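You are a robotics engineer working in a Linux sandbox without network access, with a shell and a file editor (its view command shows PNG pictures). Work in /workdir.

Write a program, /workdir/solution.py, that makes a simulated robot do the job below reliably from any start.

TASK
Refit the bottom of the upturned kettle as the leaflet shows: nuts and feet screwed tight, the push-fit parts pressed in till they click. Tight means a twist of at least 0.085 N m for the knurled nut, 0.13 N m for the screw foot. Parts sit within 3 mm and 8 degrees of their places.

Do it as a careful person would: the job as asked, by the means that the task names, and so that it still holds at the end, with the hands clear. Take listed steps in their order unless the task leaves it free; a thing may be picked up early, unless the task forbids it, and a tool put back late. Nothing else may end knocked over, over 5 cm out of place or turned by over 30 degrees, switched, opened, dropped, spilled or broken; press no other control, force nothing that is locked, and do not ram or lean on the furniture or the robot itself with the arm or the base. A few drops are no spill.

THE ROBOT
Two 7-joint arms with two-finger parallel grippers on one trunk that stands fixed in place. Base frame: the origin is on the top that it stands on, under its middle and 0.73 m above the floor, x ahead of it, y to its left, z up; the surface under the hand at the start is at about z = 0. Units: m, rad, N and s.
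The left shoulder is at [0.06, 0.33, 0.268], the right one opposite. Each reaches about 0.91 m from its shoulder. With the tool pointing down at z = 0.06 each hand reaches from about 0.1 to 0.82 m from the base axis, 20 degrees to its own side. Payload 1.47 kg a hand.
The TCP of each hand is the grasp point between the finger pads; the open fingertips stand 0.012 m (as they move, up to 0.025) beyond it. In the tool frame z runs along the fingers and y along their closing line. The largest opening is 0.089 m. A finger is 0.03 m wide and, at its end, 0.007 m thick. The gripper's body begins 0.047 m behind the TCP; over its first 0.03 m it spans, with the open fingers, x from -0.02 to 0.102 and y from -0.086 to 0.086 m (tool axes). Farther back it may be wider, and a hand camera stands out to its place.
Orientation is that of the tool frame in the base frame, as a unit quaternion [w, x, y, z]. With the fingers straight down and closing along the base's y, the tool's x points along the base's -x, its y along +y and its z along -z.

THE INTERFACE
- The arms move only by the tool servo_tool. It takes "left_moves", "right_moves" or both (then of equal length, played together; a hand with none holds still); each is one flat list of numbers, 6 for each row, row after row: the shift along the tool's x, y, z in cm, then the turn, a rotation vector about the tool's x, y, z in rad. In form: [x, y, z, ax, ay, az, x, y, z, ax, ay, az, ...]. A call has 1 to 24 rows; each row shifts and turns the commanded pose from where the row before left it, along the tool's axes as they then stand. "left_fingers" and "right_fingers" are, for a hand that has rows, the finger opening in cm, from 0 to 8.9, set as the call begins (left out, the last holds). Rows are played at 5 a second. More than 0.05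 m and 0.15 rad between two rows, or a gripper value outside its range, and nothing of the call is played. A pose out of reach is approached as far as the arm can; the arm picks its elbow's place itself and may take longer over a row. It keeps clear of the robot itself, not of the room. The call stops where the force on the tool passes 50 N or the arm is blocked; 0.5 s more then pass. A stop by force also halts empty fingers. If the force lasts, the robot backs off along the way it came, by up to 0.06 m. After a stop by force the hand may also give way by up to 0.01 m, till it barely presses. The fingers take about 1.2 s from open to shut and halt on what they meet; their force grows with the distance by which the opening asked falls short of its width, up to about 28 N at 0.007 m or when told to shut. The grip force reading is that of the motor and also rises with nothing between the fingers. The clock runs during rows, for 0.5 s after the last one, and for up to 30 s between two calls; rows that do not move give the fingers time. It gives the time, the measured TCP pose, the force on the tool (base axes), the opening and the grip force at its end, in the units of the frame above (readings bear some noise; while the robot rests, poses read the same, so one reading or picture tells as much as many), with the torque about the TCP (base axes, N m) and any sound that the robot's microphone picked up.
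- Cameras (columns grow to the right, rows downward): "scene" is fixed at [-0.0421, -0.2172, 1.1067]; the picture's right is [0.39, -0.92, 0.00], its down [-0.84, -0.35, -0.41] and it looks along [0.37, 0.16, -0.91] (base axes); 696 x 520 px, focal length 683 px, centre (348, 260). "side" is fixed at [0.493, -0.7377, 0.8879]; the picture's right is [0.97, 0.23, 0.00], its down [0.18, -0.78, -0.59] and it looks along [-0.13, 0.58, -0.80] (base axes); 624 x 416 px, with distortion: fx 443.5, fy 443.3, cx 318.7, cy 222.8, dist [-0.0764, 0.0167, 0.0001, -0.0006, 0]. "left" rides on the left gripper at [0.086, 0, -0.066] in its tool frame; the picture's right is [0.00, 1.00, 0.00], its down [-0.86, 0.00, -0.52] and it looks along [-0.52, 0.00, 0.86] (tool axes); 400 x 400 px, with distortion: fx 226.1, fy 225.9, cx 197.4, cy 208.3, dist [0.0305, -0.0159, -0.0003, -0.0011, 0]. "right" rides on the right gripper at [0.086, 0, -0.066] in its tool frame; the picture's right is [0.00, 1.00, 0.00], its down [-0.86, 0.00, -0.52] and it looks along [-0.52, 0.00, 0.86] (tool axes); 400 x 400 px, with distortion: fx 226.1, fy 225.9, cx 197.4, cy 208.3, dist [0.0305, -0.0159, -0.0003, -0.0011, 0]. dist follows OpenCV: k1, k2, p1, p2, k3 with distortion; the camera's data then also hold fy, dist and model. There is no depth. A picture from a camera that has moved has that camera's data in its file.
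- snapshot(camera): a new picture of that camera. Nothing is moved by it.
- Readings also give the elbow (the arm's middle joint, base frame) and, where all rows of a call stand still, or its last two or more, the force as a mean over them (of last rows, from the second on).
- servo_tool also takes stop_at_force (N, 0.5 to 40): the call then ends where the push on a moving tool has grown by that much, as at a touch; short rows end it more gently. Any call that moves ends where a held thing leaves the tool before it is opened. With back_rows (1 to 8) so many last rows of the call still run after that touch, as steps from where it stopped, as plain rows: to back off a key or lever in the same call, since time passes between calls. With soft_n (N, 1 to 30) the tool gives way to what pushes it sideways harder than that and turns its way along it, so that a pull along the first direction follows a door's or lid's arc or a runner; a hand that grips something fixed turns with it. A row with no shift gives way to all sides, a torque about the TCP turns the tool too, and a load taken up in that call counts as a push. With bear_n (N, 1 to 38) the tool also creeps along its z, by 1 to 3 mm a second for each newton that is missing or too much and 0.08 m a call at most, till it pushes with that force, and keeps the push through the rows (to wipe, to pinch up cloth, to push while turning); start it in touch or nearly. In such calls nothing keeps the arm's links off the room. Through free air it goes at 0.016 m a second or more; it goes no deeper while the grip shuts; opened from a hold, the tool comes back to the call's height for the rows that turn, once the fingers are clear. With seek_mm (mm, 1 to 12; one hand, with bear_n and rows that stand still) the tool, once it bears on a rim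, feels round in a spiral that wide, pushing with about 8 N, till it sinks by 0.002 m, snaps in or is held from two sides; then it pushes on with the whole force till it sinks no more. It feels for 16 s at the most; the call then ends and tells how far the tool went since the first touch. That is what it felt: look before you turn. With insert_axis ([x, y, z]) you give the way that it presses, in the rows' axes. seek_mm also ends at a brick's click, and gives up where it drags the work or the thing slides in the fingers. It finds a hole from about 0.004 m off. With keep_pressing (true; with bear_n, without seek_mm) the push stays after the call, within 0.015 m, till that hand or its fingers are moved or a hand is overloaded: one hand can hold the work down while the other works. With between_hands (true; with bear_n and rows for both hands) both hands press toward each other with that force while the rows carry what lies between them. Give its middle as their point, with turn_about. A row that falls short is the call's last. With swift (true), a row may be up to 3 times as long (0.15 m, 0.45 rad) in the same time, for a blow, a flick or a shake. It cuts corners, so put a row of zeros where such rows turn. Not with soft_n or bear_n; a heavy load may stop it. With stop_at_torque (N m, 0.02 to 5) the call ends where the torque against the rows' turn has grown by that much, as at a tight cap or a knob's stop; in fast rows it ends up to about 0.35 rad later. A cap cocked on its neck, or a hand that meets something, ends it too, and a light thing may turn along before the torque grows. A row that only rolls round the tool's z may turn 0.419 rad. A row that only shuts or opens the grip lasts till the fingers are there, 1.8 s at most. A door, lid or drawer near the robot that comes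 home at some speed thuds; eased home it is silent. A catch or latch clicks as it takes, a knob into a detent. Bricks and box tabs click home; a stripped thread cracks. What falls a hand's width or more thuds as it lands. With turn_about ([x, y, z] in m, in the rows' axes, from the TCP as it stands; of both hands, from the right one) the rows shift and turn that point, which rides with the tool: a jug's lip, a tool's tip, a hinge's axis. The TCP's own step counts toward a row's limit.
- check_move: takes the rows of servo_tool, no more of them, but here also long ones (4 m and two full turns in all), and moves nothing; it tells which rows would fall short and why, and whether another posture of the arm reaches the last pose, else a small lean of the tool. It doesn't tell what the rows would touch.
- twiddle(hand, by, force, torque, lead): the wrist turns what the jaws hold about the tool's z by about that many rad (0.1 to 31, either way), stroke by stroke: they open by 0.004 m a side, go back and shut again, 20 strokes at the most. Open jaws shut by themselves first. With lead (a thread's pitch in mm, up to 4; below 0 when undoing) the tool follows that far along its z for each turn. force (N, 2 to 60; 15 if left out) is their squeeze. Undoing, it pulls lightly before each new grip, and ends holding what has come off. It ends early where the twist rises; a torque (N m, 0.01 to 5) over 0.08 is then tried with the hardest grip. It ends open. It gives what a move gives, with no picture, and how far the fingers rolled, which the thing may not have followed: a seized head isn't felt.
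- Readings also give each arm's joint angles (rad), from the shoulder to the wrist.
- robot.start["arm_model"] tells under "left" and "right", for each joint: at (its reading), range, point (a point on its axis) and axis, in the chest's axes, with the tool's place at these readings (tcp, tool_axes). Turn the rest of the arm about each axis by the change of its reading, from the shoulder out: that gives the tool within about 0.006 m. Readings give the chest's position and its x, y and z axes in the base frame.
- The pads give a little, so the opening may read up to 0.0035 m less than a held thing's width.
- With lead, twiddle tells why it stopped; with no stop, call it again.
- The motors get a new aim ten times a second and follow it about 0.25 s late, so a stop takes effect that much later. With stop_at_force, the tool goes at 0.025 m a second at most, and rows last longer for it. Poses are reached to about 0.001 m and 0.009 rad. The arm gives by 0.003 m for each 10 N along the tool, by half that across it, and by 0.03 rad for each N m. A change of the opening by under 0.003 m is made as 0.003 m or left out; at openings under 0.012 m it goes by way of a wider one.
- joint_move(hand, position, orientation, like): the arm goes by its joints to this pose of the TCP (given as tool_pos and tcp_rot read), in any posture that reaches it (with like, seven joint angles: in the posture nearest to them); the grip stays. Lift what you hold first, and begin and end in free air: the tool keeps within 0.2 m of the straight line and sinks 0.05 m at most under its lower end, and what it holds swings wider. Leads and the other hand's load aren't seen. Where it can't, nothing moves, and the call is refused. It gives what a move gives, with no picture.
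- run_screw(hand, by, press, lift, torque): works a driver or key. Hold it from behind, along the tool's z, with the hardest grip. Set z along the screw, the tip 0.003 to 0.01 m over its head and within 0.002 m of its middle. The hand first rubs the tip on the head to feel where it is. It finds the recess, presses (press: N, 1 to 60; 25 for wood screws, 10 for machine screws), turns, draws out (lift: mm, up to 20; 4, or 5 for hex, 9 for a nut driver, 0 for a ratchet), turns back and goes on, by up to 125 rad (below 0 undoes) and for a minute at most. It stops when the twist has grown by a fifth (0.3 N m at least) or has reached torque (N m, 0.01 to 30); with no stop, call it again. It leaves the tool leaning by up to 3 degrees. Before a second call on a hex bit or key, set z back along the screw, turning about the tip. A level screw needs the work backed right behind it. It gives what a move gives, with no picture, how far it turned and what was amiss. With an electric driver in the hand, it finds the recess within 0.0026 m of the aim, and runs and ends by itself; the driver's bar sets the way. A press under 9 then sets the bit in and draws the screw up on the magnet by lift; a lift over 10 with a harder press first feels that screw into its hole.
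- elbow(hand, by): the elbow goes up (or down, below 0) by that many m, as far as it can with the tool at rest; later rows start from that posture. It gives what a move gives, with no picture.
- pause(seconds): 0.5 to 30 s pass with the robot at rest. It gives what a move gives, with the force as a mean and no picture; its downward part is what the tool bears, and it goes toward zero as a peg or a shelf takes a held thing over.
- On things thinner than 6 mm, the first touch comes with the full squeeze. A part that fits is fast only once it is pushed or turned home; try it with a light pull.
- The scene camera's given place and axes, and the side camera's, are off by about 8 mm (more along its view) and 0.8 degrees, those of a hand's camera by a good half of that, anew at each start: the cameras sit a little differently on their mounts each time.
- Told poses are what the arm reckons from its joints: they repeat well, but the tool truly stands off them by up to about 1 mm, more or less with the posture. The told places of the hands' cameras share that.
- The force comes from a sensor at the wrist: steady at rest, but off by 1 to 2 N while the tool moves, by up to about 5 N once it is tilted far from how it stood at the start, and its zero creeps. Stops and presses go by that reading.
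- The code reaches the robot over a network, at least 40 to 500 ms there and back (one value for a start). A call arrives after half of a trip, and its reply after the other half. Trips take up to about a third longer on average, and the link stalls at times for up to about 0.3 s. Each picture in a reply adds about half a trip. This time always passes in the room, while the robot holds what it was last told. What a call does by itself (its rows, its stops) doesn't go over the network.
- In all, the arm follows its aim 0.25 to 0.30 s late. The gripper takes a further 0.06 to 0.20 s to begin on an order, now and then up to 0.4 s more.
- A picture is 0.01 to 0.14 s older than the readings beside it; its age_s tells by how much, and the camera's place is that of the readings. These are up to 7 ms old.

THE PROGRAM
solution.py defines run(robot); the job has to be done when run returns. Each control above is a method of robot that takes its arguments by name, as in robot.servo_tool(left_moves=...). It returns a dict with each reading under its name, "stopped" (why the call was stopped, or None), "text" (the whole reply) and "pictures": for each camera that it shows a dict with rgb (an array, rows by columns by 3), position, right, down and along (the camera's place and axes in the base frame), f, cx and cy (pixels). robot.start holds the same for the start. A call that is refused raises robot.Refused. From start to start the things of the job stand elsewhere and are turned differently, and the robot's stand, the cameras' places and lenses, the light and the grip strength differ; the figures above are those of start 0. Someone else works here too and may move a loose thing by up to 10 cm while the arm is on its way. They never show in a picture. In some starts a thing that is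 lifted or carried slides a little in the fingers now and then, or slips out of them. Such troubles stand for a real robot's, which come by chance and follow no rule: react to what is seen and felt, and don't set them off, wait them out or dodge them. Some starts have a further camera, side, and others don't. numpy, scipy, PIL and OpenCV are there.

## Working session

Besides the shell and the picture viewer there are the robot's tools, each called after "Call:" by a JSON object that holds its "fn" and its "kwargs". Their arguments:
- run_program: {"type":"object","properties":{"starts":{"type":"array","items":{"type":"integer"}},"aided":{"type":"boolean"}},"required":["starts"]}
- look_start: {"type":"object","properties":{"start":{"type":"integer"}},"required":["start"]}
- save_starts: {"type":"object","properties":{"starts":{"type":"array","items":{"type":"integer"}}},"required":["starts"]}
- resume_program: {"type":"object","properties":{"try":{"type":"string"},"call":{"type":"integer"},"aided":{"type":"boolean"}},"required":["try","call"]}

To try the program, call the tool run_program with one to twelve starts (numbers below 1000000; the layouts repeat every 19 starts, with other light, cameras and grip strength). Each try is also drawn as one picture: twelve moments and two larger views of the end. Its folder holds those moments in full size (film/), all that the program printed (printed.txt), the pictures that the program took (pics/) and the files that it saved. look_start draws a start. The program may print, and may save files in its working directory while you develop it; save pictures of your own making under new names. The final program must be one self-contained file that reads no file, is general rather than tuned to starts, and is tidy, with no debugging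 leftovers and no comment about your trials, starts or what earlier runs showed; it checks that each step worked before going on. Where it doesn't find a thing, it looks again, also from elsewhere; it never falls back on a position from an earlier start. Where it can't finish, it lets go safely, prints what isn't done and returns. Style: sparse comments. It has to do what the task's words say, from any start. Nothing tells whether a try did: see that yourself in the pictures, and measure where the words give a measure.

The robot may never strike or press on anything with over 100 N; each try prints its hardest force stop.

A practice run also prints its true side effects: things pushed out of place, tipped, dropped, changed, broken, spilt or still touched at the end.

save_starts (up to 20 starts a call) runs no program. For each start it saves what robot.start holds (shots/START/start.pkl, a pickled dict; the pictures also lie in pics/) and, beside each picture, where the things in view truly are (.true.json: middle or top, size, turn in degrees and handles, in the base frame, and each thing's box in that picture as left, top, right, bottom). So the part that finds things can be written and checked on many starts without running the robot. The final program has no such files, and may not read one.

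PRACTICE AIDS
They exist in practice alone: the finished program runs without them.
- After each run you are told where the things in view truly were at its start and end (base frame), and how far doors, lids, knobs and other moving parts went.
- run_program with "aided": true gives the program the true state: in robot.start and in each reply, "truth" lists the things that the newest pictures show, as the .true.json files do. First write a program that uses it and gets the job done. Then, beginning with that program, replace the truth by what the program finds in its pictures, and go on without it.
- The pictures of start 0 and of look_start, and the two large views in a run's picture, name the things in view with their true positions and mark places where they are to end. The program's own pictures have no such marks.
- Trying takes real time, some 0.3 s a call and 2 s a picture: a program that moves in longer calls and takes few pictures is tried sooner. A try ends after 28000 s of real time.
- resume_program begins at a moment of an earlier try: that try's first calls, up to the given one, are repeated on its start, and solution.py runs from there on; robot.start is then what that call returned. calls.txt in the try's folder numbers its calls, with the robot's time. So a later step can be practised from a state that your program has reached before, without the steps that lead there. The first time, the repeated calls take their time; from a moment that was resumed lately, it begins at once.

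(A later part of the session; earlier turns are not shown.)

```bash
cd /workdir; cat dev/src/j_job.py
```

```text
# ---------------------------------------------------------------- handling

class Handler(Planner):
    def gripping(self, arm):
        least = 0.0185 if arm.held.kind is SEAL else arm.held.width - 0.004
        return arm.opening > least and self.reply[arm.name + "_gripper_force"] > (2.5 if arm.held.kind is SEAL else 8)

    def check_hold(self, arm):
        if not self.gripping(arm):
            name, self.last_place = arm.held.kind.name, arm.pose[:3, 3]
            arm.hold(None)
            raise Trouble("the %s slipped out" % name)

    def look_round(self, thing):
        """Goes to where a thing shows from another side."""
        eyes = [evidence.view.pose[:3, 3] for evidence in thing.evidence]
        options = []
        for arm in [thing.evidence[-1].view.arm] if eyes else self.arms:
            goals = np.array([eye_pose(thing.middle, distance, yaw, tilt * DEG) for distance, tilt in ((0.165, 0), (0.175, 20), (0.19, 45), (0.19, -12)) for yaw in ROUND[::2]])
            Q, costs = self.postures(arm, goals, 0.04)
            costs[self.hand_gap(arm, goals, 0.04) < 0.01] = np.inf
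            for goal, q, cost in zip(goals, Q, costs):
                eye = carry(goal, CAMERA)
                if np.isfinite(cost) and not blocked(KETTLE_HULL, carry(inv(self.kettle), thing.middle[None]), carry(inv(self.kettle), eye))[0]:
                    options.append((cost + sum(40 * max(0.13 - size(eye - other), 0) for other in eyes), arm, goal, q))
        if not options:
            raise Trouble("no good view of the %s" % thing.kind.name)
        _, arm, goal, q = min(options, key=lambda option: option[0])
        self.fingers(arm, 0.04)
        self.go(arm, goal, q)
        return arm

    def take(self, step):
        """Ends with the step's part held upright from above."""
        thing, watcher, shifts = None, None, 0
        for _ in range(20):
            if thing is None:
                thing, watcher = self.find(step.kind, self.last_place), None
            self.last_place, thing.shifts = thing.middle, shifts
            if thing.doubtful or not (thing.upright or thing.evidence or thing.expected):
                watcher = self.look_round(thing)
                thing = self.examine(watcher, thing)
                continue
            plan = self.plan_grasp(thing, step)
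            arm, grasp, self.plan = plan.arm, plan.tag, plan
            note("plan", step.kind.name, arm.name, "cost", round(plan.cost, 2), round(grasp.cost, 2), "lean", round(np.arccos(-plan.goal[2, 2]) / DEG), "final" if grasp.lay is None else grasp.lay[2, :3].round(1), (thing.middle / MM).round(1), thing.pose[2, :3].round(2))  # DEV
            if step.kind is COVER and grasp.lay is None and not self.measured_from(grasp.onward):
                self.measure_kettle(grasp.onward)
                watcher = None
            if abs(arm.opening - plan.opening) > 0.002:
                self.fingers(arm, plan.opening)
            if watcher is not arm or not self.stands_at(arm, plan.hover):
                self.go(arm, plan.hover, plan.posture)
                thing, watcher = self.examine(arm, thing), arm
                continue
            self.pick(plan, thing)
            if grasp.lay is None:
                return arm, grasp
            shifts += size(grasp.lay[2, :3] - thing.pose[2, :3]) < 0.1 and not thing.propped
            thing, watcher = self.put(arm, step, grasp.lay), None
        raise Trouble("the %s does not come right" % step.kind.name)

    def measured_from(self, plan):
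        return self.gauge is not None and self.gauge[0] is plan.arm and size(turn_of(inv(self.gauge[1]) @ plan.goal)) < 0.6

    def measure_kettle(self, plan):
        """The cover hides the kettle, so the camera measures it beforehand from where the hand will come."""
        self.go(plan.arm, plan.hover, plan.posture)
        self.track_kettle(self.look(plan.arm))
        self.gauge = plan.arm, plan.goal

    def pick(self, plan, thing):
        arm, grasp = plan.arm, plan.tag
        self.slide(arm, moved(plan.goal, plan.way * 0.025))
        if self.slide(arm, plan.goal, step=0.005, stop_at_force=5)["stopped"] and apart(arm.pose, plan.goal) > 0.002:
            self.loose.remove(thing)
            raise Trouble("the fingers met something on the way to the %s" % thing.kind.name)
        self.settle(arm, plan.goal)
        self.fingers(arm, 0.02 if thing.kind is SEAL else 0)
        held = Thing(thing.kind, inv(arm.pose) @ thing.pose, 1)
        held.pose[1, 3], held.width = inv(grasp.pose)[1, 3], grasp.width
        note("pick", "width", round(arm.opening / MM, 1), "of", round(grasp.width / MM, 1), "off", ((inv(plan.goal) @ arm.pose)[:3, 3] / MM).round(2))  # DEV
        self.loose.remove(thing)
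        arm.hold(held)
        if not self.gripping(arm) or arm.opening > grasp.width + 0.004:
            arm.hold(None)
            self.fingers(arm, plan.opening)
            self.slide(arm, plan.hover)
            self.scan(self.look(arm))
            raise Trouble("the fingers did not close on the %s" % thing.kind.name)
        if thing.kind in (BLUE_LINK, RED_LINK) and grasp.lay is None and (arm.opening > 0.013) != (grasp.width > 0.013):
            held.pose, held.width = held.pose @ at(yaw=np.pi / 2), 0.026 - grasp.width
        self.look(arm)  # DEV
        self.slide(arm, plan.hover)
        self.check_hold(arm)

    def put(self, arm, step, lay):
        """Sets the held part down on a bare place, turned as given."""
        for _ in range(4):
            plan = self.plan = self.plan_put(arm, step, lay)
            self.go(arm, plan.hover, plan.posture)
            self.check_hold(arm)
            self.scan(self.look(arm))
            placed = plan.tag
            if self.fine_gap(plan.goal[None], plan.opening)[0] > 0 and clearance([thing.solid for thing in self.loose], placed.filling()[None], 0.0)[0] > 0.005:
                break
        note("put", (placed.middle / MM).round(1), "drop", round((plan.goal @ arm.held.pose - placed.pose)[2, 3] / MM, 1), "lean", round(np.arccos(-plan.goal[2, 2]) / DEG), round(plan.cost, 2))  # DEV
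        self.slide(arm, moved(plan.goal, UP * 0.012))
        self.settle(arm, moved(plan.goal, UP * 0.008))
        self.slide(arm, moved(plan.goal, -UP * 0.004), step=0.002, stop_at_force=2.5)
        self.fingers(arm, plan.opening)
        arm.hold(None)
        self.slide(arm, plan.hover)
        placed.expected = True
        self.loose.append(placed)
        return placed


# ---------------------------------------------------------------- fitting

class Fitter(Handler):
    def __init__(self, robot):
        super().__init__(robot)
        self.last_place = self.gauge = self.plan = None
        self.zero = np.zeros(3)

    def height(self, arm, goal):
        return arm.pose[2, 3] - goal[2, 3]

    def inward(self, arm):
        way = (arm.base - arm.pose[:3, 3]) * (1, 1, 0)
        return way / size(way)

    def press(self, arm, most, done=lambda: False, stride=9):
        """Pushes straight down in steps, making up for the arm's sideways give."""
        start, leaned = arm.pose[:3, 3].copy(), (arm.force - self.zero)[2]
        for _ in range(16):
            force = arm.force - self.zero
            if done() or force[2] > most - 2:
                break
            more = min(stride, most - force[2])
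            aside = self.inward(arm) * (force[2] + more - leaned) * 0.06 * MM + (force * 0.12 * MM + 0.3 * (start - arm.pose[:3, 3])) * (1, 1, 0)
            leaned = force[2] + more
            self.nudge(arm, aside - UP * more * 0.4 * MM)

    def ease(self, arm):
        for _ in range(6):
            force = arm.force - self.zero
            if force[2] < 3:
                break
            self.nudge(arm, (UP * force[2] * 0.4 - self.inward(arm) * force[2] * 0.07 + force * (0.12, 0.12, 0)) * MM)

    def come_over(self, arm, pose):
        self.slide(arm, pose, rest=1)
        self.settle(arm, pose)
        self.call("pause", seconds=0.5)
        self.zero = arm.force

    def touch_down(self, arm, goal, force=4):
        self.slide(arm, moved(goal, -UP * 0.003), step=0.003, stop_at_force=force)

    def in_hand(self, arm, view):
        """How the held part has slid along the pads, as far as the camera can tell."""
        held = arm.held
        body, pose = centred(held.kind), arm.pose @ held.pose @ at(*held.kind.middle)
        x, y, z = arm.pose[:3, :3].T
        free = np.array([np.r_[x, 0, 0, 0], np.r_[0, 0, 0, y], np.r_[y, 0, 0, 0], np.r_[0, 0, 0, z]])
        best = search([view], body, pose, grid(free, (0.008, 0.0005), (0.2, 0.05), (0.0005, 0.0005)), every=1 + 3 * (held.kind is COVER))
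        best, agree, _ = refine([view], body, best, free[:3 + bool(held.kind.period)], reaches=(2, 1.5, 1.5, 1.2))
        note("in hand", ((best - pose)[:3, 3] @ arm.pose[:3, :3] / MM).round(2), (turn_of(best @ inv(pose)) @ arm.pose[:3, :3] / DEG).round(1), round(agree, 2))  # DEV
        return inv(arm.pose) @ best @ at(*-held.kind.middle), agree

    def insert(self, arm, step):
        held = arm.held
        plan = min(self.seat_plans([arm], step, Grasp(inv(held.pose), held.width)), key=lambda plan: plan.cost, default=None)
        if plan is None:
            raise Trouble("no way to the seat of the %s" % step.kind.name)
        seat, self.plan = inv(self.kettle) @ plan.goal @ held.pose, plan
        self.go(arm, plan.hover, plan.posture)
        self.check_hold(arm)
        if step.kind is not COVER:
            self.track_kettle(self.look(arm))
            self.slide(arm, moved(self.kettle @ seat @ inv(held.pose), UP * (step.meets + 0.012)))
        view = self.look(arm)
        if step.kind is not COVER:
            self.track_kettle(view, 0.002)
        grip, agree = self.in_hand(arm, view)
        if step.kind is COVER and agree > 0.4:
            held.pose = grip
        goal = self.kettle @ seat @ inv(held.pose)
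        clicks = self.clicks
        self.come_over(arm, moved(goal, UP * (step.meets + 0.004)))
        self.check_hold(arm)
        note("over", ((arm.pose - goal)[:3, 3] / MM).round(2))  # DEV
        self.enter(arm, step, goal)
        getattr(self, step.finish)(arm, step, goal, clicks)
        self.slide(arm, moved(arm.pose, UP * (plan.hover[2, 3] - arm.pose[2, 3])))

    def enter(self, arm, step, goal):
        """Lowers the part till it stops, and feels for its guide where it stops too high."""
        limit = (step.meets + step.sinks) / 2 if step.finish != "work_on" else step.meets - 0.002
        self.touch_down(arm, goal, 1.5 if step.kind is SEAL else 4)
        note("down", ((arm.pose - goal)[:3, 3] / MM).round(2), "limit", round(limit / MM, 1))  # DEV
        for reach in () if step.kind is SEAL else (2, 3, 4):
            if self.height(arm, goal) < limit:
                return
            self.play(arm, np.zeros((3, 6)), bear_n=6, seek_mm=reach)
            note("SEEK", ((arm.pose - goal)[:3, 3] / MM).round(2), str(self.reply["stopped"])[28:70])  # DEV
            self.check_hold(arm)
        if step.kind is not SEAL and self.height(arm, goal) > limit:
            raise Trouble("the %s does not go onto its seat" % step.kind.name)

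    def let_go(self, arm):
        self.ease(arm)
        self.fingers(arm, arm.held.width + 0.006)
        arm.hold(None)

    def lay(self, arm, step, goal, clicks):
        self.press(arm, 7)
        note("laid", ((arm.pose - goal)[:3, 3] / MM).round(2), self.clicks - clicks)  # DEV
        if self.height(arm, goal) > 0.002:
            raise Trouble("the %s stays too high" % step.kind.name)
        self.let_go(arm)

    def work_on(self, arm, step, goal, clicks):
        """Twists a snug part down onto its spigot."""
        for most in 6, 9, 12, 15, 18, 22, 26, 30, 30, 30:
            self.press(arm, most)
            note("work", most, ((arm.pose - goal)[:3, 3] / MM).round(2), (arm.force - self.zero).round(1), self.clicks - clicks)  # DEV
            if self.height(arm, goal) < 0.0015:
                break
            self.play(arm, [(0, 0, 0.02, 0, 0, 0.1), (0, 0, 0.02, 0, 0, -0.2), (0, 0, 0.02, 0, 0, 0.1)])
        self.press(arm, 30)
        self.lay(arm, step, goal, clicks)

    def click(self, arm, step, goal, clicks):
        self.press(arm, 33, lambda: self.clicks > clicks or self.height(arm, goal) < -0.003)
        note("clicked", self.clicks - clicks, ((arm.pose - goal)[:3, 3] / MM).round(2), (arm.force - self.zero).round(1))  # DEV
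        self.let_go(arm)
        if self.clicks == clicks:
            self.push_on_top(arm, step, 0, 42, lambda: self.clicks > clicks)
        if self.clicks == clicks:
            raise Trouble("the %s does not click" % step.kind.name)

    def push_on_top(self, arm, step, opening, most, done):
        """Presses on a part with the fingertips; returns how high over its seat it ends."""
        top = step.kind.body[0, 6] if step.kind is SWITCH_ARM else step.kind.extent[2]
        spot = self.kettle @ step.seat @ at(*step.kind.pinches[0][0][0, :2], top + fingertip(opening))
        self.slide(arm, moved(arm.pose, UP * (spot[2, 3] + 0.034 - arm.pose[2, 3])))
        plan = min(self.plans([arm], [spot @ at(yaw=yaw) @ DOWN for yaw in ROUND], opening), key=lambda plan: plan.cost, default=None)
        if plan is None:
            raise Trouble("no room to press on the %s" % step.kind.name)
        local = inv(self.kettle) @ plan.goal
        self.fingers(arm, opening)
        self.go(arm, plan.hover, plan.posture)
        self.track_kettle(self.look(arm))
        goal = self.kettle @ local
        self.come_over(arm, moved(goal, UP * (step.sinks + 0.006)))
        self.touch_down(arm, goal, 3)
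        note("top", ((arm.pose - goal)[:3, 3] / MM).round(2))  # DEV
        self.press(arm, most, done)
        left = self.height(arm, goal)
        note("top pressed", round(left / MM, 2), (arm.force - self.zero).round(1))  # DEV
        self.ease(arm)
        return left

    def slip_over(self, arm, step, goal, clicks):
        """The seal is oval in the grip: it rounds out on the coupler's top, and is then pushed down from both sides."""
        for opening in 0.024, 0.028, 0.032, 0.038:
            self.fingers(arm, opening)
        arm.hold(None)
        if not -0.005 < self.push_on_top(arm, step, 0.0245, 26, lambda: False) < 0.002:
            raise Trouble("the seal does not go down")

    def free_arc(self, arm, axis, opening):
        """The widest range of turns of the tool about its present one that touches nothing."""
        turns = np.arange(-66, 67) * 5 * DEG
        poses = np.array([axis @ at(yaw=turn) for turn in turns])
        joint = arm.q[6] - arm.side * turns
        free = (self.fine_gap(poses, opening) > 1.2 * MM) & (joint > arm.low[6] + 0.2) & (joint < arm.high[6] - 0.2)
        Q = np.c_[np.tile(arm.q[:6], (len(turns), 1)), joint]
        free &= self.gaps(arm, Q, opening)[0] > 0.004
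        free[66] = True
        arcs = ndimage.label(free)[0]
        return turns[arcs == arcs[66]][[0, -1]]

    def screw(self, arm, step, goal, clicks):
        """Turns stroke by stroke, and at the end in small steps till the twist is there."""
        self.press(arm, 6)
        self.ease(arm)
        opening = arm.held.width + 0.006
        axis = moved(goal, (arm.pose - goal)[:3, 3] * (0.5, 0.5, 0))
        first, last = self.free_arc(arm, axis, opening)
        note("arc", round(first / DEG), round(last / DEG), "height", round(self.height(arm, goal) / MM, 2))  # DEV
        height, angle, turned, idle, slowly = step.sinks, 0.0, 0.0, [arm.torque[2]], False

        def turn_to(end, most, fingers=None, lead=0.0, **options):
            count = int(np.ceil(abs(end - angle) / most))
            row = (0, 0, 100 * lead * (end - angle) / count / 2 / np.pi, 0, 0, (end - angle) / count)
            self.play(arm, [np.zeros(6)] * (fingers is not None) + [row] * count, fingers, **options)
            middle = (angle + end) / 2
            return middle + wrap(turn_of(inv(axis) @ arm.pose)[2] - middle)

        while turned < 2 * np.pi * (step.sinks / step.pitch + 4):
            if angle > last - 0.15:
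                angle = turn_to(first, 0.4, opening)
                self.settle(arm, moved(axis, UP * height) @ at(yaw=first))
                idle.append(arm.torque[2])
                self.fingers(arm, 0) if slowly else None
                shut = None if slowly else 0
            else:
                shut = None
            before = angle
            if slowly:
                angle = turn_to(angle + 0.1, 0.4, shut)
            else:
                angle = turn_to(last, 0.4, shut, step.pitch, stop_at_torque=0.1)
            turned += angle - before
            height = max(height - step.pitch * (angle - before) / 2 / np.pi, 0)
            twist = arm.torque[2] - np.median(idle[-8:])
            note("stroke", slowly, round(turned / 2 / np.pi, 2), "twist", round(twist, 3), "w", round(arm.opening / MM, 1), (arm.force - self.zero).round(1), bool(self.reply["stopped"]))  # DEV
            self.check_hold(arm)
            if twist > step.twist:
                break
            slowly = twist > 0.035 or (not slowly and bool(self.reply["stopped"]))
        else:
            raise Trouble("the %s does not get tight" % step.kind.name)
        self.play(arm, (0, 0, 0, 0, 0, -0.02))
        self.let_go(arm)

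    def recover(self):
        """Lifts the hands clear and sets down what they hold."""
        for arm in self.arms:
            if not arm.held and arm.opening < 0.004:
                self.fingers(arm, 0.012)
            for _ in range(8):
                if self.hand_gap(arm, arm.pose[None], arm.opening)[0] > 0.011:
                    break
                self.slide(arm, moved(arm.pose, UP * 0.02 if arm.pose[2, 2] < -0.95 else -0.02 * arm.pose[:3, 2]))
            if arm.held:
                self.check_hold(arm)
                lay = arm.pose @ arm.held.pose
                self.put(arm, next(step for step in STEPS if step not in self.fitted), max((T for T, _ in arm.held.kind.rests), key=lambda T: T[2, :3] @ lay[2, :3]) * np.r_[1, 1, 1, 0] + np.diag([0, 0, 0, 1]))

    def fit(self, step):
        self.last_place, self.sought, self.tried = None, None, []
        for _ in range(6):
            try:
                self.plan = None
                self.recover()
                note("STEP", step.kind.name)  # DEV
                arm, _ = self.take(step)
                self.insert(arm, step)
                self.fitted.append(step)
                self.track_kettle(self.look(arm))
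                return
            except Lost:
                raise
            except Trouble as trouble:
                note("TROUBLE", trouble)  # DEV
                if step in self.fitted:
                    return
                reason = trouble
                self.tried += [self.plan] * (self.plan is not None)
        raise reason

    def complete(self):
        wanted = [step.kind for step in STEPS] + [HOLDER]
        return all(sum(thing.trust > 0.22 for thing in self.known(kind)) >= wanted.count(kind) for kind in wanted)

    def work(self):
        for view in self.get_bearings():
            self.scan(view)
        self.survey(self.complete)
        for step in STEPS:
            self.fit(step)


def run(robot):
    fitter = Fitter(robot)
    watch(fitter)  # DEV
    try:
        fitter.work()
    except (Trouble, robot.Refused) as trouble:
        print("Stopped:", trouble)
    try:
        fitter.recover()
        for arm in fitter.arms:
            fitter.park(arm)
    except (Trouble, robot.Refused) as trouble:
        print("While clearing the hands:", trouble)
    left = [step.kind.name for step in STEPS if step not in fitter.fitted]
    print("Not done: " + ", ".join(left) if left else "All parts are fitted.")
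    report(fitter)  # DEV
```

```bash
cd /workdir; cat dev/src/i_grasp.py dev/src/d_parts.py
```

```text
# ---------------------------------------------------------------- planning grasps

PAD_GAP = 1.7 * MM


class Plan:
    """A way to a tool pose: by the joints to the hover pose, then straight in."""

    def __init__(self, cost, arm, goal, hover, posture, opening, tag):
        self.cost, self.arm, self.goal, self.hover, self.posture, self.opening, self.tag = cost, arm, goal, hover, posture, opening, tag
        self.way = (hover - goal)[:3, 3] / apart(hover, goal)


class Grasp:
    """A tool pose in a part's frame; lay is the turn to set the part down in, None where it goes to the kettle."""

    def __init__(self, pose, width, cost=0.0, lay=None):
        self.pose, self.width, self.cost, self.lay = pose, width, cost, lay
        self.onward = None


def closings(kind, up):
    """The level lines that a part can be pinched along: prism, frame (y along the line, z up) and width."""
    for prism, axes in kind.pinches:
        low, high = bounds(prism)
        if axes != "r":
            lines = [np.eye(3)["xyz".index(axis)] for axis in axes]
        elif abs(up[2]) > 0.7:
            lines = np.c_[np.cos(ROUND), np.sin(ROUND), 0 * ROUND][:12]
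        else:
            lines = [np.cross(UP, up) / size(up[:2])]
        for line in lines:
            if abs(line @ up) < 0.45:
                ahead = np.cross(line, up) / size(np.cross(line, up))
                T = at(*(low + high) / 2)
                T[:3, :3] = np.c_[ahead, line, np.cross(ahead, line)]
                yield prism, T, 2 * prism[0, 2] if axes == "r" else np.abs(line) @ (high - low)


def fitting_grasps(step):
    """Grasps from straight above on the upright part."""
    for _, T, width in closings(step.kind, UP):
        if width < 0.05:
            for half in 0, np.pi:
                yield Grasp(at(*T[:2, 3], step.tip + fingertip(width), heading(T) + half) @ DOWN, width)


def moving_grasps(thing, righting):
    """Grasps to set a part down elsewhere: as it lies or, with the hand leaning one way and then the other, a quarter turn nearer upright."""
    kind, up = thing.kind, thing.pose[2, :3]
    filling = carry(inv(thing.pose), thing.filling())
    face = np.mgrid[-16:16.1, 0:1, -16:16.1].reshape(3, -1).T * MM
    aside, deep = np.mgrid[-20:20.1, -5:14:0.5].reshape(2, -1) * MM
    for prism, T, width in closings(kind, up):
        touch = face[depth(prism, carry(T, face + (0, width / 2 - 0.25 * MM, 0))) < 0]
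        points = carry(inv(T), filling)
        turns = [0] if not righting else [turn for turn in (np.pi / 2, -np.pi / 2) if (spin(y=turn) @ inv(T))[2, 2] > up[2] + 0.5]
        for turn in turns:
            leans = -np.sign(turn) * np.array([30, 36, 45, 54, 60]) if turn else np.array([0, 20, -20, 35, -35, 50, -50, 60, -60])
            for lean in leans * DEG:
                x, _, z = (touch @ spin(y=lean)[:3, :3]).T
                covered = ((np.abs(x - aside[:, None]) < PAD - MM) & (z > -deep[:, None]) & (z < 0.024 - deep[:, None])).sum(1) / len(touch)
                before, after = (-aside * np.sin(a) - deep * np.cos(a) - PAD * abs(np.sin(a)) - carry(spin(y=b), points)[:, 2].min()
                                 for a, b in ((lean, 0), (lean + turn, turn)))
                drop = np.maximum(PAD_GAP - after, 0)
                cost = 0.7 / (covered + 0.02) + 20 * np.abs(aside) + 0.8 * lean ** 2 + (drop > 0) + drop * (300 + 900 * (kind.extent[2] > 0.02))
                for floor in (PAD_GAP,) if turn else (PAD_GAP, 0.005, 0.008):
                    allowed = (before >= floor) & (covered > 0.13)
                    i = np.where(allowed, cost, np.inf).argmin()
                    if allowed[i]:
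                        for half in 0, np.pi:
                            pose = T @ spin(y=lean) @ at(aside[i], 0, fingertip(width) - deep[i], half) @ DOWN
                            lay = (spin(y=turn) @ inv(T) if turn else thing.pose).copy()
                            lay[:3, 3] = 0
                            if carry(at(z=drop[i]) @ kind.resting(lay) @ pose, palm_balls(width + 0.012)[:, :3]).T[2].min() > 0.026:
                                yield Grasp(pose, width, cost[i], lay)


class Planner(Scene):
    def __init__(self, robot):
        super().__init__(robot)
        self.seating = {}
        self.tried = []

    def fine_gap(self, poses, opening):
        """How far the hand keeps from everything but the table under its fingers."""
        near = [thing.solid for thing in self.loose if size(poses[:, :3, 3] - thing.middle).min() < 0.2]
        solids = self.room + near + [(self.kettle, KETTLE_BULK), (self.kettle, self.assembly())]
        fingers, palm = finger_balls(opening), palm_balls(opening)
        return np.minimum(clearance(solids, carry(poses, fingers[:, :3]), fingers[:, 3], 0.01),
                          clearance(solids + [TABLE], carry(poses, palm[:, :3]), palm[:, 3] + 0.004, 0.01))

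    def plans(self, arms, goals, opening, costs=None, tags=None):
        """Plans for those tool poses that can be reached, straight down or along the fingers."""
        goals = np.array(goals)
        gaps = self.fine_gap(goals, opening)
        free = np.flatnonzero(gaps > 0.3 * MM)
        leaning = free[goals[free, 2, 2] > -0.98]
        index, ways = np.r_[free, leaning], np.vstack([np.tile(UP, (len(free), 1)), -goals[leaning, :3, 2]])
        if not len(index):
            return []
        goals, gaps, rise = goals[index], gaps[index], np.full(len(index), 0.05)
        for _ in range(12):
            cramped = self.hand_gap(arms[0], moved(goals, ways * rise[:, None]), opening) < 0.012
            rise += 0.01 * cramped
            if not cramped.any():
                break
        for share in 0.12, 0.3, 0.5, 0.75:
            gaps = np.minimum(gaps, self.fine_gap(moved(goals, ways * rise[:, None] * share), opening))
        keep = np.flatnonzero(~cramped & (gaps > 0.3 * MM))
        hovers = moved(goals, ways * rise[:, None])
        out = []
        for arm in arms if len(keep) else []:
            for k, q, cost in zip(keep, *self.postures(arm, hovers[keep], opening, [goals[keep]])):
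                cost += 400 * max(0.0055 - gaps[k], 0) + 8 * rise[k] + (0 if costs is None else costs[index[k]])
                cost += sum(3 for old in self.tried if old.arm is arm and apart(old.goal, goals[k]) < 0.025 and size(turn_of(inv(old.goal) @ goals[k])) < 0.5)
                if np.isfinite(cost):
                    out.append(Plan(cost, arm, goals[k], hovers[k], q, opening, index[k] if tags is None else tags[index[k]]))
        return out

    def stands_at(self, arm, pose):
        return apart(arm.pose, pose) < 0.016 and size(turn_of(inv(arm.pose) @ pose)) < 0.22

    def cheapest(self, plans):
        """The best plan; one whose hover pose the hand already has counts for more."""
        return min(filter(None, plans), key=lambda plan: plan.cost - 1.5 * self.stands_at(plan.arm, plan.hover), default=None)

    def seat_plans(self, arms, step, grasp):
        """Plans to bring a part in this grasp to its seat, at each turn that suits it."""
        yaws = np.arange(0, 2 * np.pi - 0.01, step.kind.period or 15 * DEG)
        return self.plans(arms, [self.kettle @ step.seat @ at(yaw=yaw) @ grasp.pose for yaw in yaws], grasp.width + 0.006)

    def best_grasp(self, thing, grasps, arms):
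        best = None
        grasps = sorted(grasps, key=lambda grasp: grasp.cost)
        for margin, extra in (0.012, 0), (0.007, 2.5):
            for first in range(0, len(grasps), 48):
                for width in {round(grasp.width, 4) for grasp in grasps[first:first + 48]}:
                    some = [grasp for grasp in grasps[first:first + 48] if round(grasp.width, 4) == width]
                    if best is None or some[0].cost + extra < best.cost + 1:
                        costs = [grasp.cost + extra for grasp in some]
                        plans = self.plans(arms, [thing.pose @ grasp.pose for grasp in some], min(width + margin, 0.0885), costs, some)
                        best = self.cheapest(plans + [best])
        return best

    def seating_grasps(self, arm, step):
        """The grasps with which an arm can bring the step's part to its seat."""
        if self.seating.get(arm, (None,))[0] is not step:
            grasps, onward, load, arm.load = list(fitting_grasps(step)), {}, arm.load, arm.load[:0]
            for grasp in grasps:
                key = round((heading(grasp.pose) + 1e-3) % step.kind.period, 2) if step.kind.period else 0
                if key not in onward:
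                    onward[key] = min(self.seat_plans([arm], step, grasp), key=lambda plan: plan.cost, default=None)
                grasp.onward = onward[key]
                grasp.cost = grasp.onward.cost if grasp.onward else np.inf
            self.seating[arm], arm.load = (step, [grasp for grasp in grasps if grasp.onward]), load
        return self.seating[arm][1]

    def plan_grasp(self, thing, step):
        """The grasp that takes a part to its seat or, failing that, one that brings it nearer to being so taken."""
        plan = None
        if not thing.propped:
            righting = [] if thing.upright else list(moving_grasps(thing, True))
            choices = [self.seating_grasps(arm, step) if thing.upright else righting for arm in self.arms]
            plan = self.cheapest([self.best_grasp(thing, grasps, [arm]) for arm, grasps in zip(self.arms, choices)])
        excess = plan.cost - min(grasp.cost for grasps in choices for grasp in grasps) if plan else np.inf
        if excess > 2.5 + 3 * thing.shifts:
            shift = self.best_grasp(thing, moving_grasps(thing, False), self.arms)
            if shift and shift.cost + 0.5 < excess:
                return shift
        if plan is None:
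            raise Trouble("no way to take the %s" % thing.kind.name)
        return plan

    def free_spots(self, arms, kind):
        """Bare places on the table with room for the hand, the best first."""
        radius = size(kind.extent[:2]) / 2
        tall = self.room + [(self.kettle, KETTLE_HULL)] + [(at(*arm.base), shape(disc(150, 0, 300))) for arm in self.arms]
        column = self.cells[:, None] + UP * np.array([[0.01], [0.15]])
        roomy = clearance(tall, column, 0.0, 0.16)
        around = clearance([thing.solid for thing in self.loose], column[:, :1], radius, 0.06)
        bare = np.array([self.bare[size(self.cells - cell) < radius + 0.022].all() for cell in self.cells])
        cost = 1.5 * size((self.cells - arms[0].pose[:3, 3])[:, :2]) - 7 * roomy - 14 * around
        cost += sum(5 * np.maximum(np.abs(size(self.cells - arm.base) - 0.38) - 0.08, 0) for arm in arms)
        cost += 3 * ~bare + 9 * (around < 0.02) + 9 * (roomy < 0.05 + radius)
        spots = []
        for _ in range(6):
            spots.append((self.cells[cost.argmin()], cost.min()))
            cost = cost + 9 * (size(self.cells - spots[-1][0]) < 0.07)
        return spots

    def onward_costs(self, step, places, resting):
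        """What it costs to take a part again from each place."""
        if resting[2, 2] > 0.97:
            options = [(arm, grasp) for arm in self.arms for grasp in self.seating_grasps(arm, step)[:4 if step.kind.period else 1]]
        else:
            grasps = sorted(moving_grasps(Thing(step.kind, resting, 1), True), key=lambda grasp: grasp.cost)
            options = [(arm, grasp) for arm in self.arms for grasp in grasps[:3]]
        costs, loads = np.full(len(places), 15.0), [arm.load for arm in self.arms]
        for arm, grasp in options:
            arm.load = arm.load[:0]
            for plan in self.plans([arm], places @ resting @ grasp.pose, min(grasp.width + 0.012, 0.0885)):
                costs[plan.tag] = min(costs[plan.tag], plan.cost + grasp.cost)
        self.arms[0].load, self.arms[1].load = loads
        return costs if step.kind.period or abs(resting[2, 2]) < 0.97 else np.repeat(costs.reshape(-1, 12).min(1), 12)

    def plan_put(self, arm, step, lay):
        """Where to set the held part down, so that it can be taken well from there. The plan's tag is the part as it will lie."""
        held = arm.held
        resting = held.kind.resting(lay)
        tool = resting @ inv(held.pose)
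        drop = max(PAD_GAP - 0.7 * MM - carry(tool, [(x, 0, fingertip(held.width)) for x in (-PAD, PAD)])[:, 2].min(), 0)
        spots = self.free_spots([arm] if self.seating_grasps(arm, step) else [arm, self.other(arm)], held.kind)
        places = np.array([at(*spot[:2], 0, yaw) for spot, _ in spots for yaw in ROUND[::2]])
        costs = np.repeat([cost for _, cost in spots], 12) + self.onward_costs(step, places, resting)
        things = [Thing(held.kind, place @ resting, 0.6) for place in places]
        plans = self.plans([arm], moved(places @ tool, drop * UP), min(held.width + 0.012, 0.0885), costs, things)
        if not plans:
            raise Trouble("no place to set the %s down" % held.kind.name)
        return self.cheapest(plans)


# ---------------------------------------------------------------- the things of the job

def ring_of_posts(d, z0, z1, cut=0):
    return [disc(d, z0, z1, 61 * np.cos(a), 61 * np.sin(a), cut) for a in np.radians([60, 180, 300])]


KETTLE_TOP = 0.1547
LEAFLET_LEAN = spin(y=29 * DEG)
LEAFLET = shape(slab(0.6, 430, 0, 305))

# The kettle's frame lies in the middle of its plate, x towards the handle.
KETTLE = shape(
    disc(143.5, -12, -1.7), disc(132, -1.7, 0),
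    slab(15.4, 11.6, 0, 5, -30, 15, 3), slab(11, 7, 0, 5.1, -30, 15, 1, cut=1),
    slab(15.4, 11.6, 0, 5, -30, -15, 3), slab(11, 7, 0, 5.1, -30, -15, 1, cut=1),
    slab(21.2, 15.6, 0, 6, 56, 0, 3), slab(17.5, 11.2, 0, 6.1, 56, 0, 1, cut=1),
    disc(13.5, 0, 6, 31, 21), disc(9.2, 0, 6.1, 31, 21, cut=1), disc(21.8, 0, 2.8), disc(18.5, 0, 2.9, cut=1),
    disc(5.2, 0, 12.7, 31, -21), disc(4, 0, 23.5, 0, 35), disc(4, 0, 23.5, 0, -35),
    *ring_of_posts(10, 0, 31.5), *ring_of_posts(4.8, 31.5, 43.2))
KETTLE_BULK = shape(disc(144, -155, -12), slab(48, 24, -140, 0, x=88),
                    slab(208, 172, -155, -143, x=17), slab(45, 70, -155, -75, x=95))
KETTLE_HULL = np.vstack([KETTLE_BULK, shape(disc(147, -12, 45), slab(36, 24, 0, 30, x=84))])
UPRIGHT, FLIPPED, ON_FACE, ON_BACK, ON_END = np.eye(4), spin(x=np.pi), spin(x=np.pi / 2), spin(x=-np.pi / 2), spin(y=np.pi / 2)
ROUND = np.arange(24) * 15 * DEG


class Kind:
    """A sort of part.

    rests: the ways it can lie, each with the turn (degrees) that repeats its look; trim: prisms of another paint;
    pinches: prisms to hold it by, each with the axes that the fingers may close along (r: any radius).
    """

    def __init__(self, name, paint, prisms, rests, pinches, trim=None):
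        self.name, self.paint, self.body = name, paint, shape(*prisms)
        self.paints = [(trim or {}).get(i, paint) for i in range(len(prisms))]
        self.pinches = [(shape(prism), axes) for prism, axes in pinches]
        low, high = bounds(self.body)
        self.middle, self.extent = (low + high) / 2, high - low
        if max(self.extent) < 0.027:
            self.pinches.append((shape(slab(8, 6, 0, high[2] / MM)), "z"))
        self.rests = [(self.resting(turn), period * DEG) for turn, period in rests]
        self.period = self.rests[0][1]

    def resting(self, turn):
        return at(z=np.abs(turn[2, :3]) @ self.extent / 2) @ turn @ at(*-self.middle)


def tube(name, paint, outer, inner, height):
    return Kind(name, paint, [disc(outer, 0, height), disc(inner, -1, height + 1, cut=1)],
                [(UPRIGHT, 0), (ON_FACE, 180)], [(disc(outer, 0, height), "r")])


def link(paint):
    return Kind(paint + " link", paint, [slab(10, 6, 0, 8, r=1), slab(14, 12, 8, 23, r=1)],
                [(UPRIGHT, 180), (ON_FACE, 360), (ON_END, 360), (FLIPPED, 180)], [(slab(14, 12, 8, 23), "xy")], {0: "brass"})


ANY_WAY = [(UPRIGHT, 0), (ON_FACE, 360), (FLIPPED, 0)]
SPACER = tube("ceramic spacer", "white", 12, 4.6, 14)
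PIPE = tube("steam pipe", "green", 12, 7, 26)
NUT = tube("knurled nut", "brass", 14, 4.7, 10.6)
SEAL = tube("coupler seal", "rubber", 31, 22, 10.7)
BLUE_LINK, RED_LINK = link("blue"), link("red")
CUT_OUT = Kind("thermal cut-out", "brown", [disc(17, 0, 3), disc(17.6, 3, 13)], ANY_WAY, [(disc(17.6, 3, 13), "r")], {0: "brass"})
PILOT = Kind("pilot light", "amber", [disc(8, 0, 8), disc(12, 8, 22.5)], ANY_WAY[:2], [(disc(12, 8, 22), "r")], {0: "brass"})
CONTROL = Kind("kettle control", "dark", [slab(28, 86, 0, 3.7, r=7.3), disc(21.8, 3.7, 29), disc(16.4, 29, 29.1),
                                          disc(4.6, -1, 4, 0, 35, cut=1), disc(4.6, -1, 4, 0, -35, cut=1)],
               [(UPRIGHT, 180), (ON_END, 360), (FLIPPED, 180)], [(disc(21.8, 8, 29), "r")], {2: "brass"})
SWITCH_ARM = Kind("switch arm", "white", [slab(51, 10, 10, 19, -10.5), slab(21, 10, 0, 19, 25.5), slab(16, 9, 0, 10, -8), slab(6, 6, 19, 25, 26)],
                  [(UPRIGHT, 360), (ON_FACE, 360), (ON_BACK, 360), (FLIPPED, 360)], [(slab(16, 10, 0, 19, -8), "yz"), (slab(72, 10, 10, 19), "x")])
COVER = Kind("bottom cover", None, [disc(146.6, 0, 35), slab(40, 20, 35, 35.1, -12, 38), disc(35.6, 35, 44), disc(24, 20, 45, cut=1),
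                                    disc(10, 30, 36, 33, -28, cut=1), *ring_of_posts(5.6, 30, 36, cut=1)],
             [(UPRIGHT, 360)], [(disc(35.6, 35, 44), "r")])
FOOT = Kind("screw foot", "beige", [disc(18.6, 0, 12), disc(16.8, 12, 14.6), disc(5.4, -1, 9, cut=1)], ANY_WAY, [(disc(18.6, 0, 12), "r")])
PADDLE = Kind("switch paddle", "red", [disc(20, 0, 8), slab(19.6, 19.6, 8, 11.7, r=1.5), slab(7, 7, -1, 7, cut=1)],
              [(UPRIGHT, 90), (ON_FACE, 360), (FLIPPED, 90)], [(slab(20, 20, 0, 11.7), "xy")])
VENT = Kind("vent cap", "white", [disc(9, 0, 5), disc(16, 5, 13.5)], ANY_WAY, [(disc(16, 5, 13.5), "r")])
HOLDER = Kind("holder", "wood", [slab(160, 40, 0, 9.5, r=1), *[slab(17, 14, 9.5, 16, x, 0, 3) for x in (-55, 0, 55)]], [(UPRIGHT, 180)], [])
KINDS = [SPACER, CUT_OUT, BLUE_LINK, RED_LINK, PIPE, PILOT, CONTROL, NUT, SEAL, SWITCH_ARM, FOOT, PADDLE, VENT, HOLDER]


class Step:
    """Where a part goes on the kettle, and how (all in mm).

    tip: where the fingertips hold it, over its underside; meets: how far over its seat it meets what guides it;
    sinks: how far over its seat it stops by itself; finish: what has to be done from there.
    """

    def __init__(self, kind, seat, tip, meets, sinks, finish, pitch=0, twist=0):
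        self.kind, self.seat, self.finish = kind, at(*np.multiply(seat, MM)), finish
        self.tip, self.meets, self.sinks, self.pitch, self.twist = tip * MM, meets * MM, sinks * MM, pitch * MM, twist


STEPS = [
    *[Step(SPACER, (0, y, 0), 7.5, 23.5, 0, "lay") for y in (35, -35)],
    Step(CUT_OUT, (0, 0, 0), 5, 2.8, 0, "lay"),
    Step(BLUE_LINK, (-30, 15, 0), 11, 5, 1.3, "click"),
    Step(RED_LINK, (-30, -15, 0), 11, 5, 1.3, "click"),
    Step(PIPE, (31, -21, 0), 15, 12.7, 0, "work_on"),
    Step(PILOT, (31, 21, 0), 12, 6, 1.3, "click"),
    Step(CONTROL, (0, 0, 14), 16, 9.5, 0, "lay"),
    *[Step(NUT, (0, y, 17.7), 3, 6, 4, "screw", pitch=0.7, twist=0.14) for y in (35, -35)],
    Step(SEAL, (0, 0, 17.7), 4, 25.3, 25.3, "slip_over"),
    Step(SWITCH_ARM, (64, 0, 0), 9, 6, 1.3, "click"),
    Step(COVER, (0, 0, 0), 37, 14, 0, "lay"),
    *[Step(FOOT, (x, y, 35), 3, 8.2, 4.6, "screw", pitch=0.8, twist=0.21) for x, y in ((-61, 0), (30.5, 52.8), (30.5, -52.8))],
    Step(PADDLE, (90, 0, 18.3), 3, 6.7, 1.3, "click"),
    Step(VENT, (33, -28, 31.1), 7, 3.9, 1.3, "click")]
```

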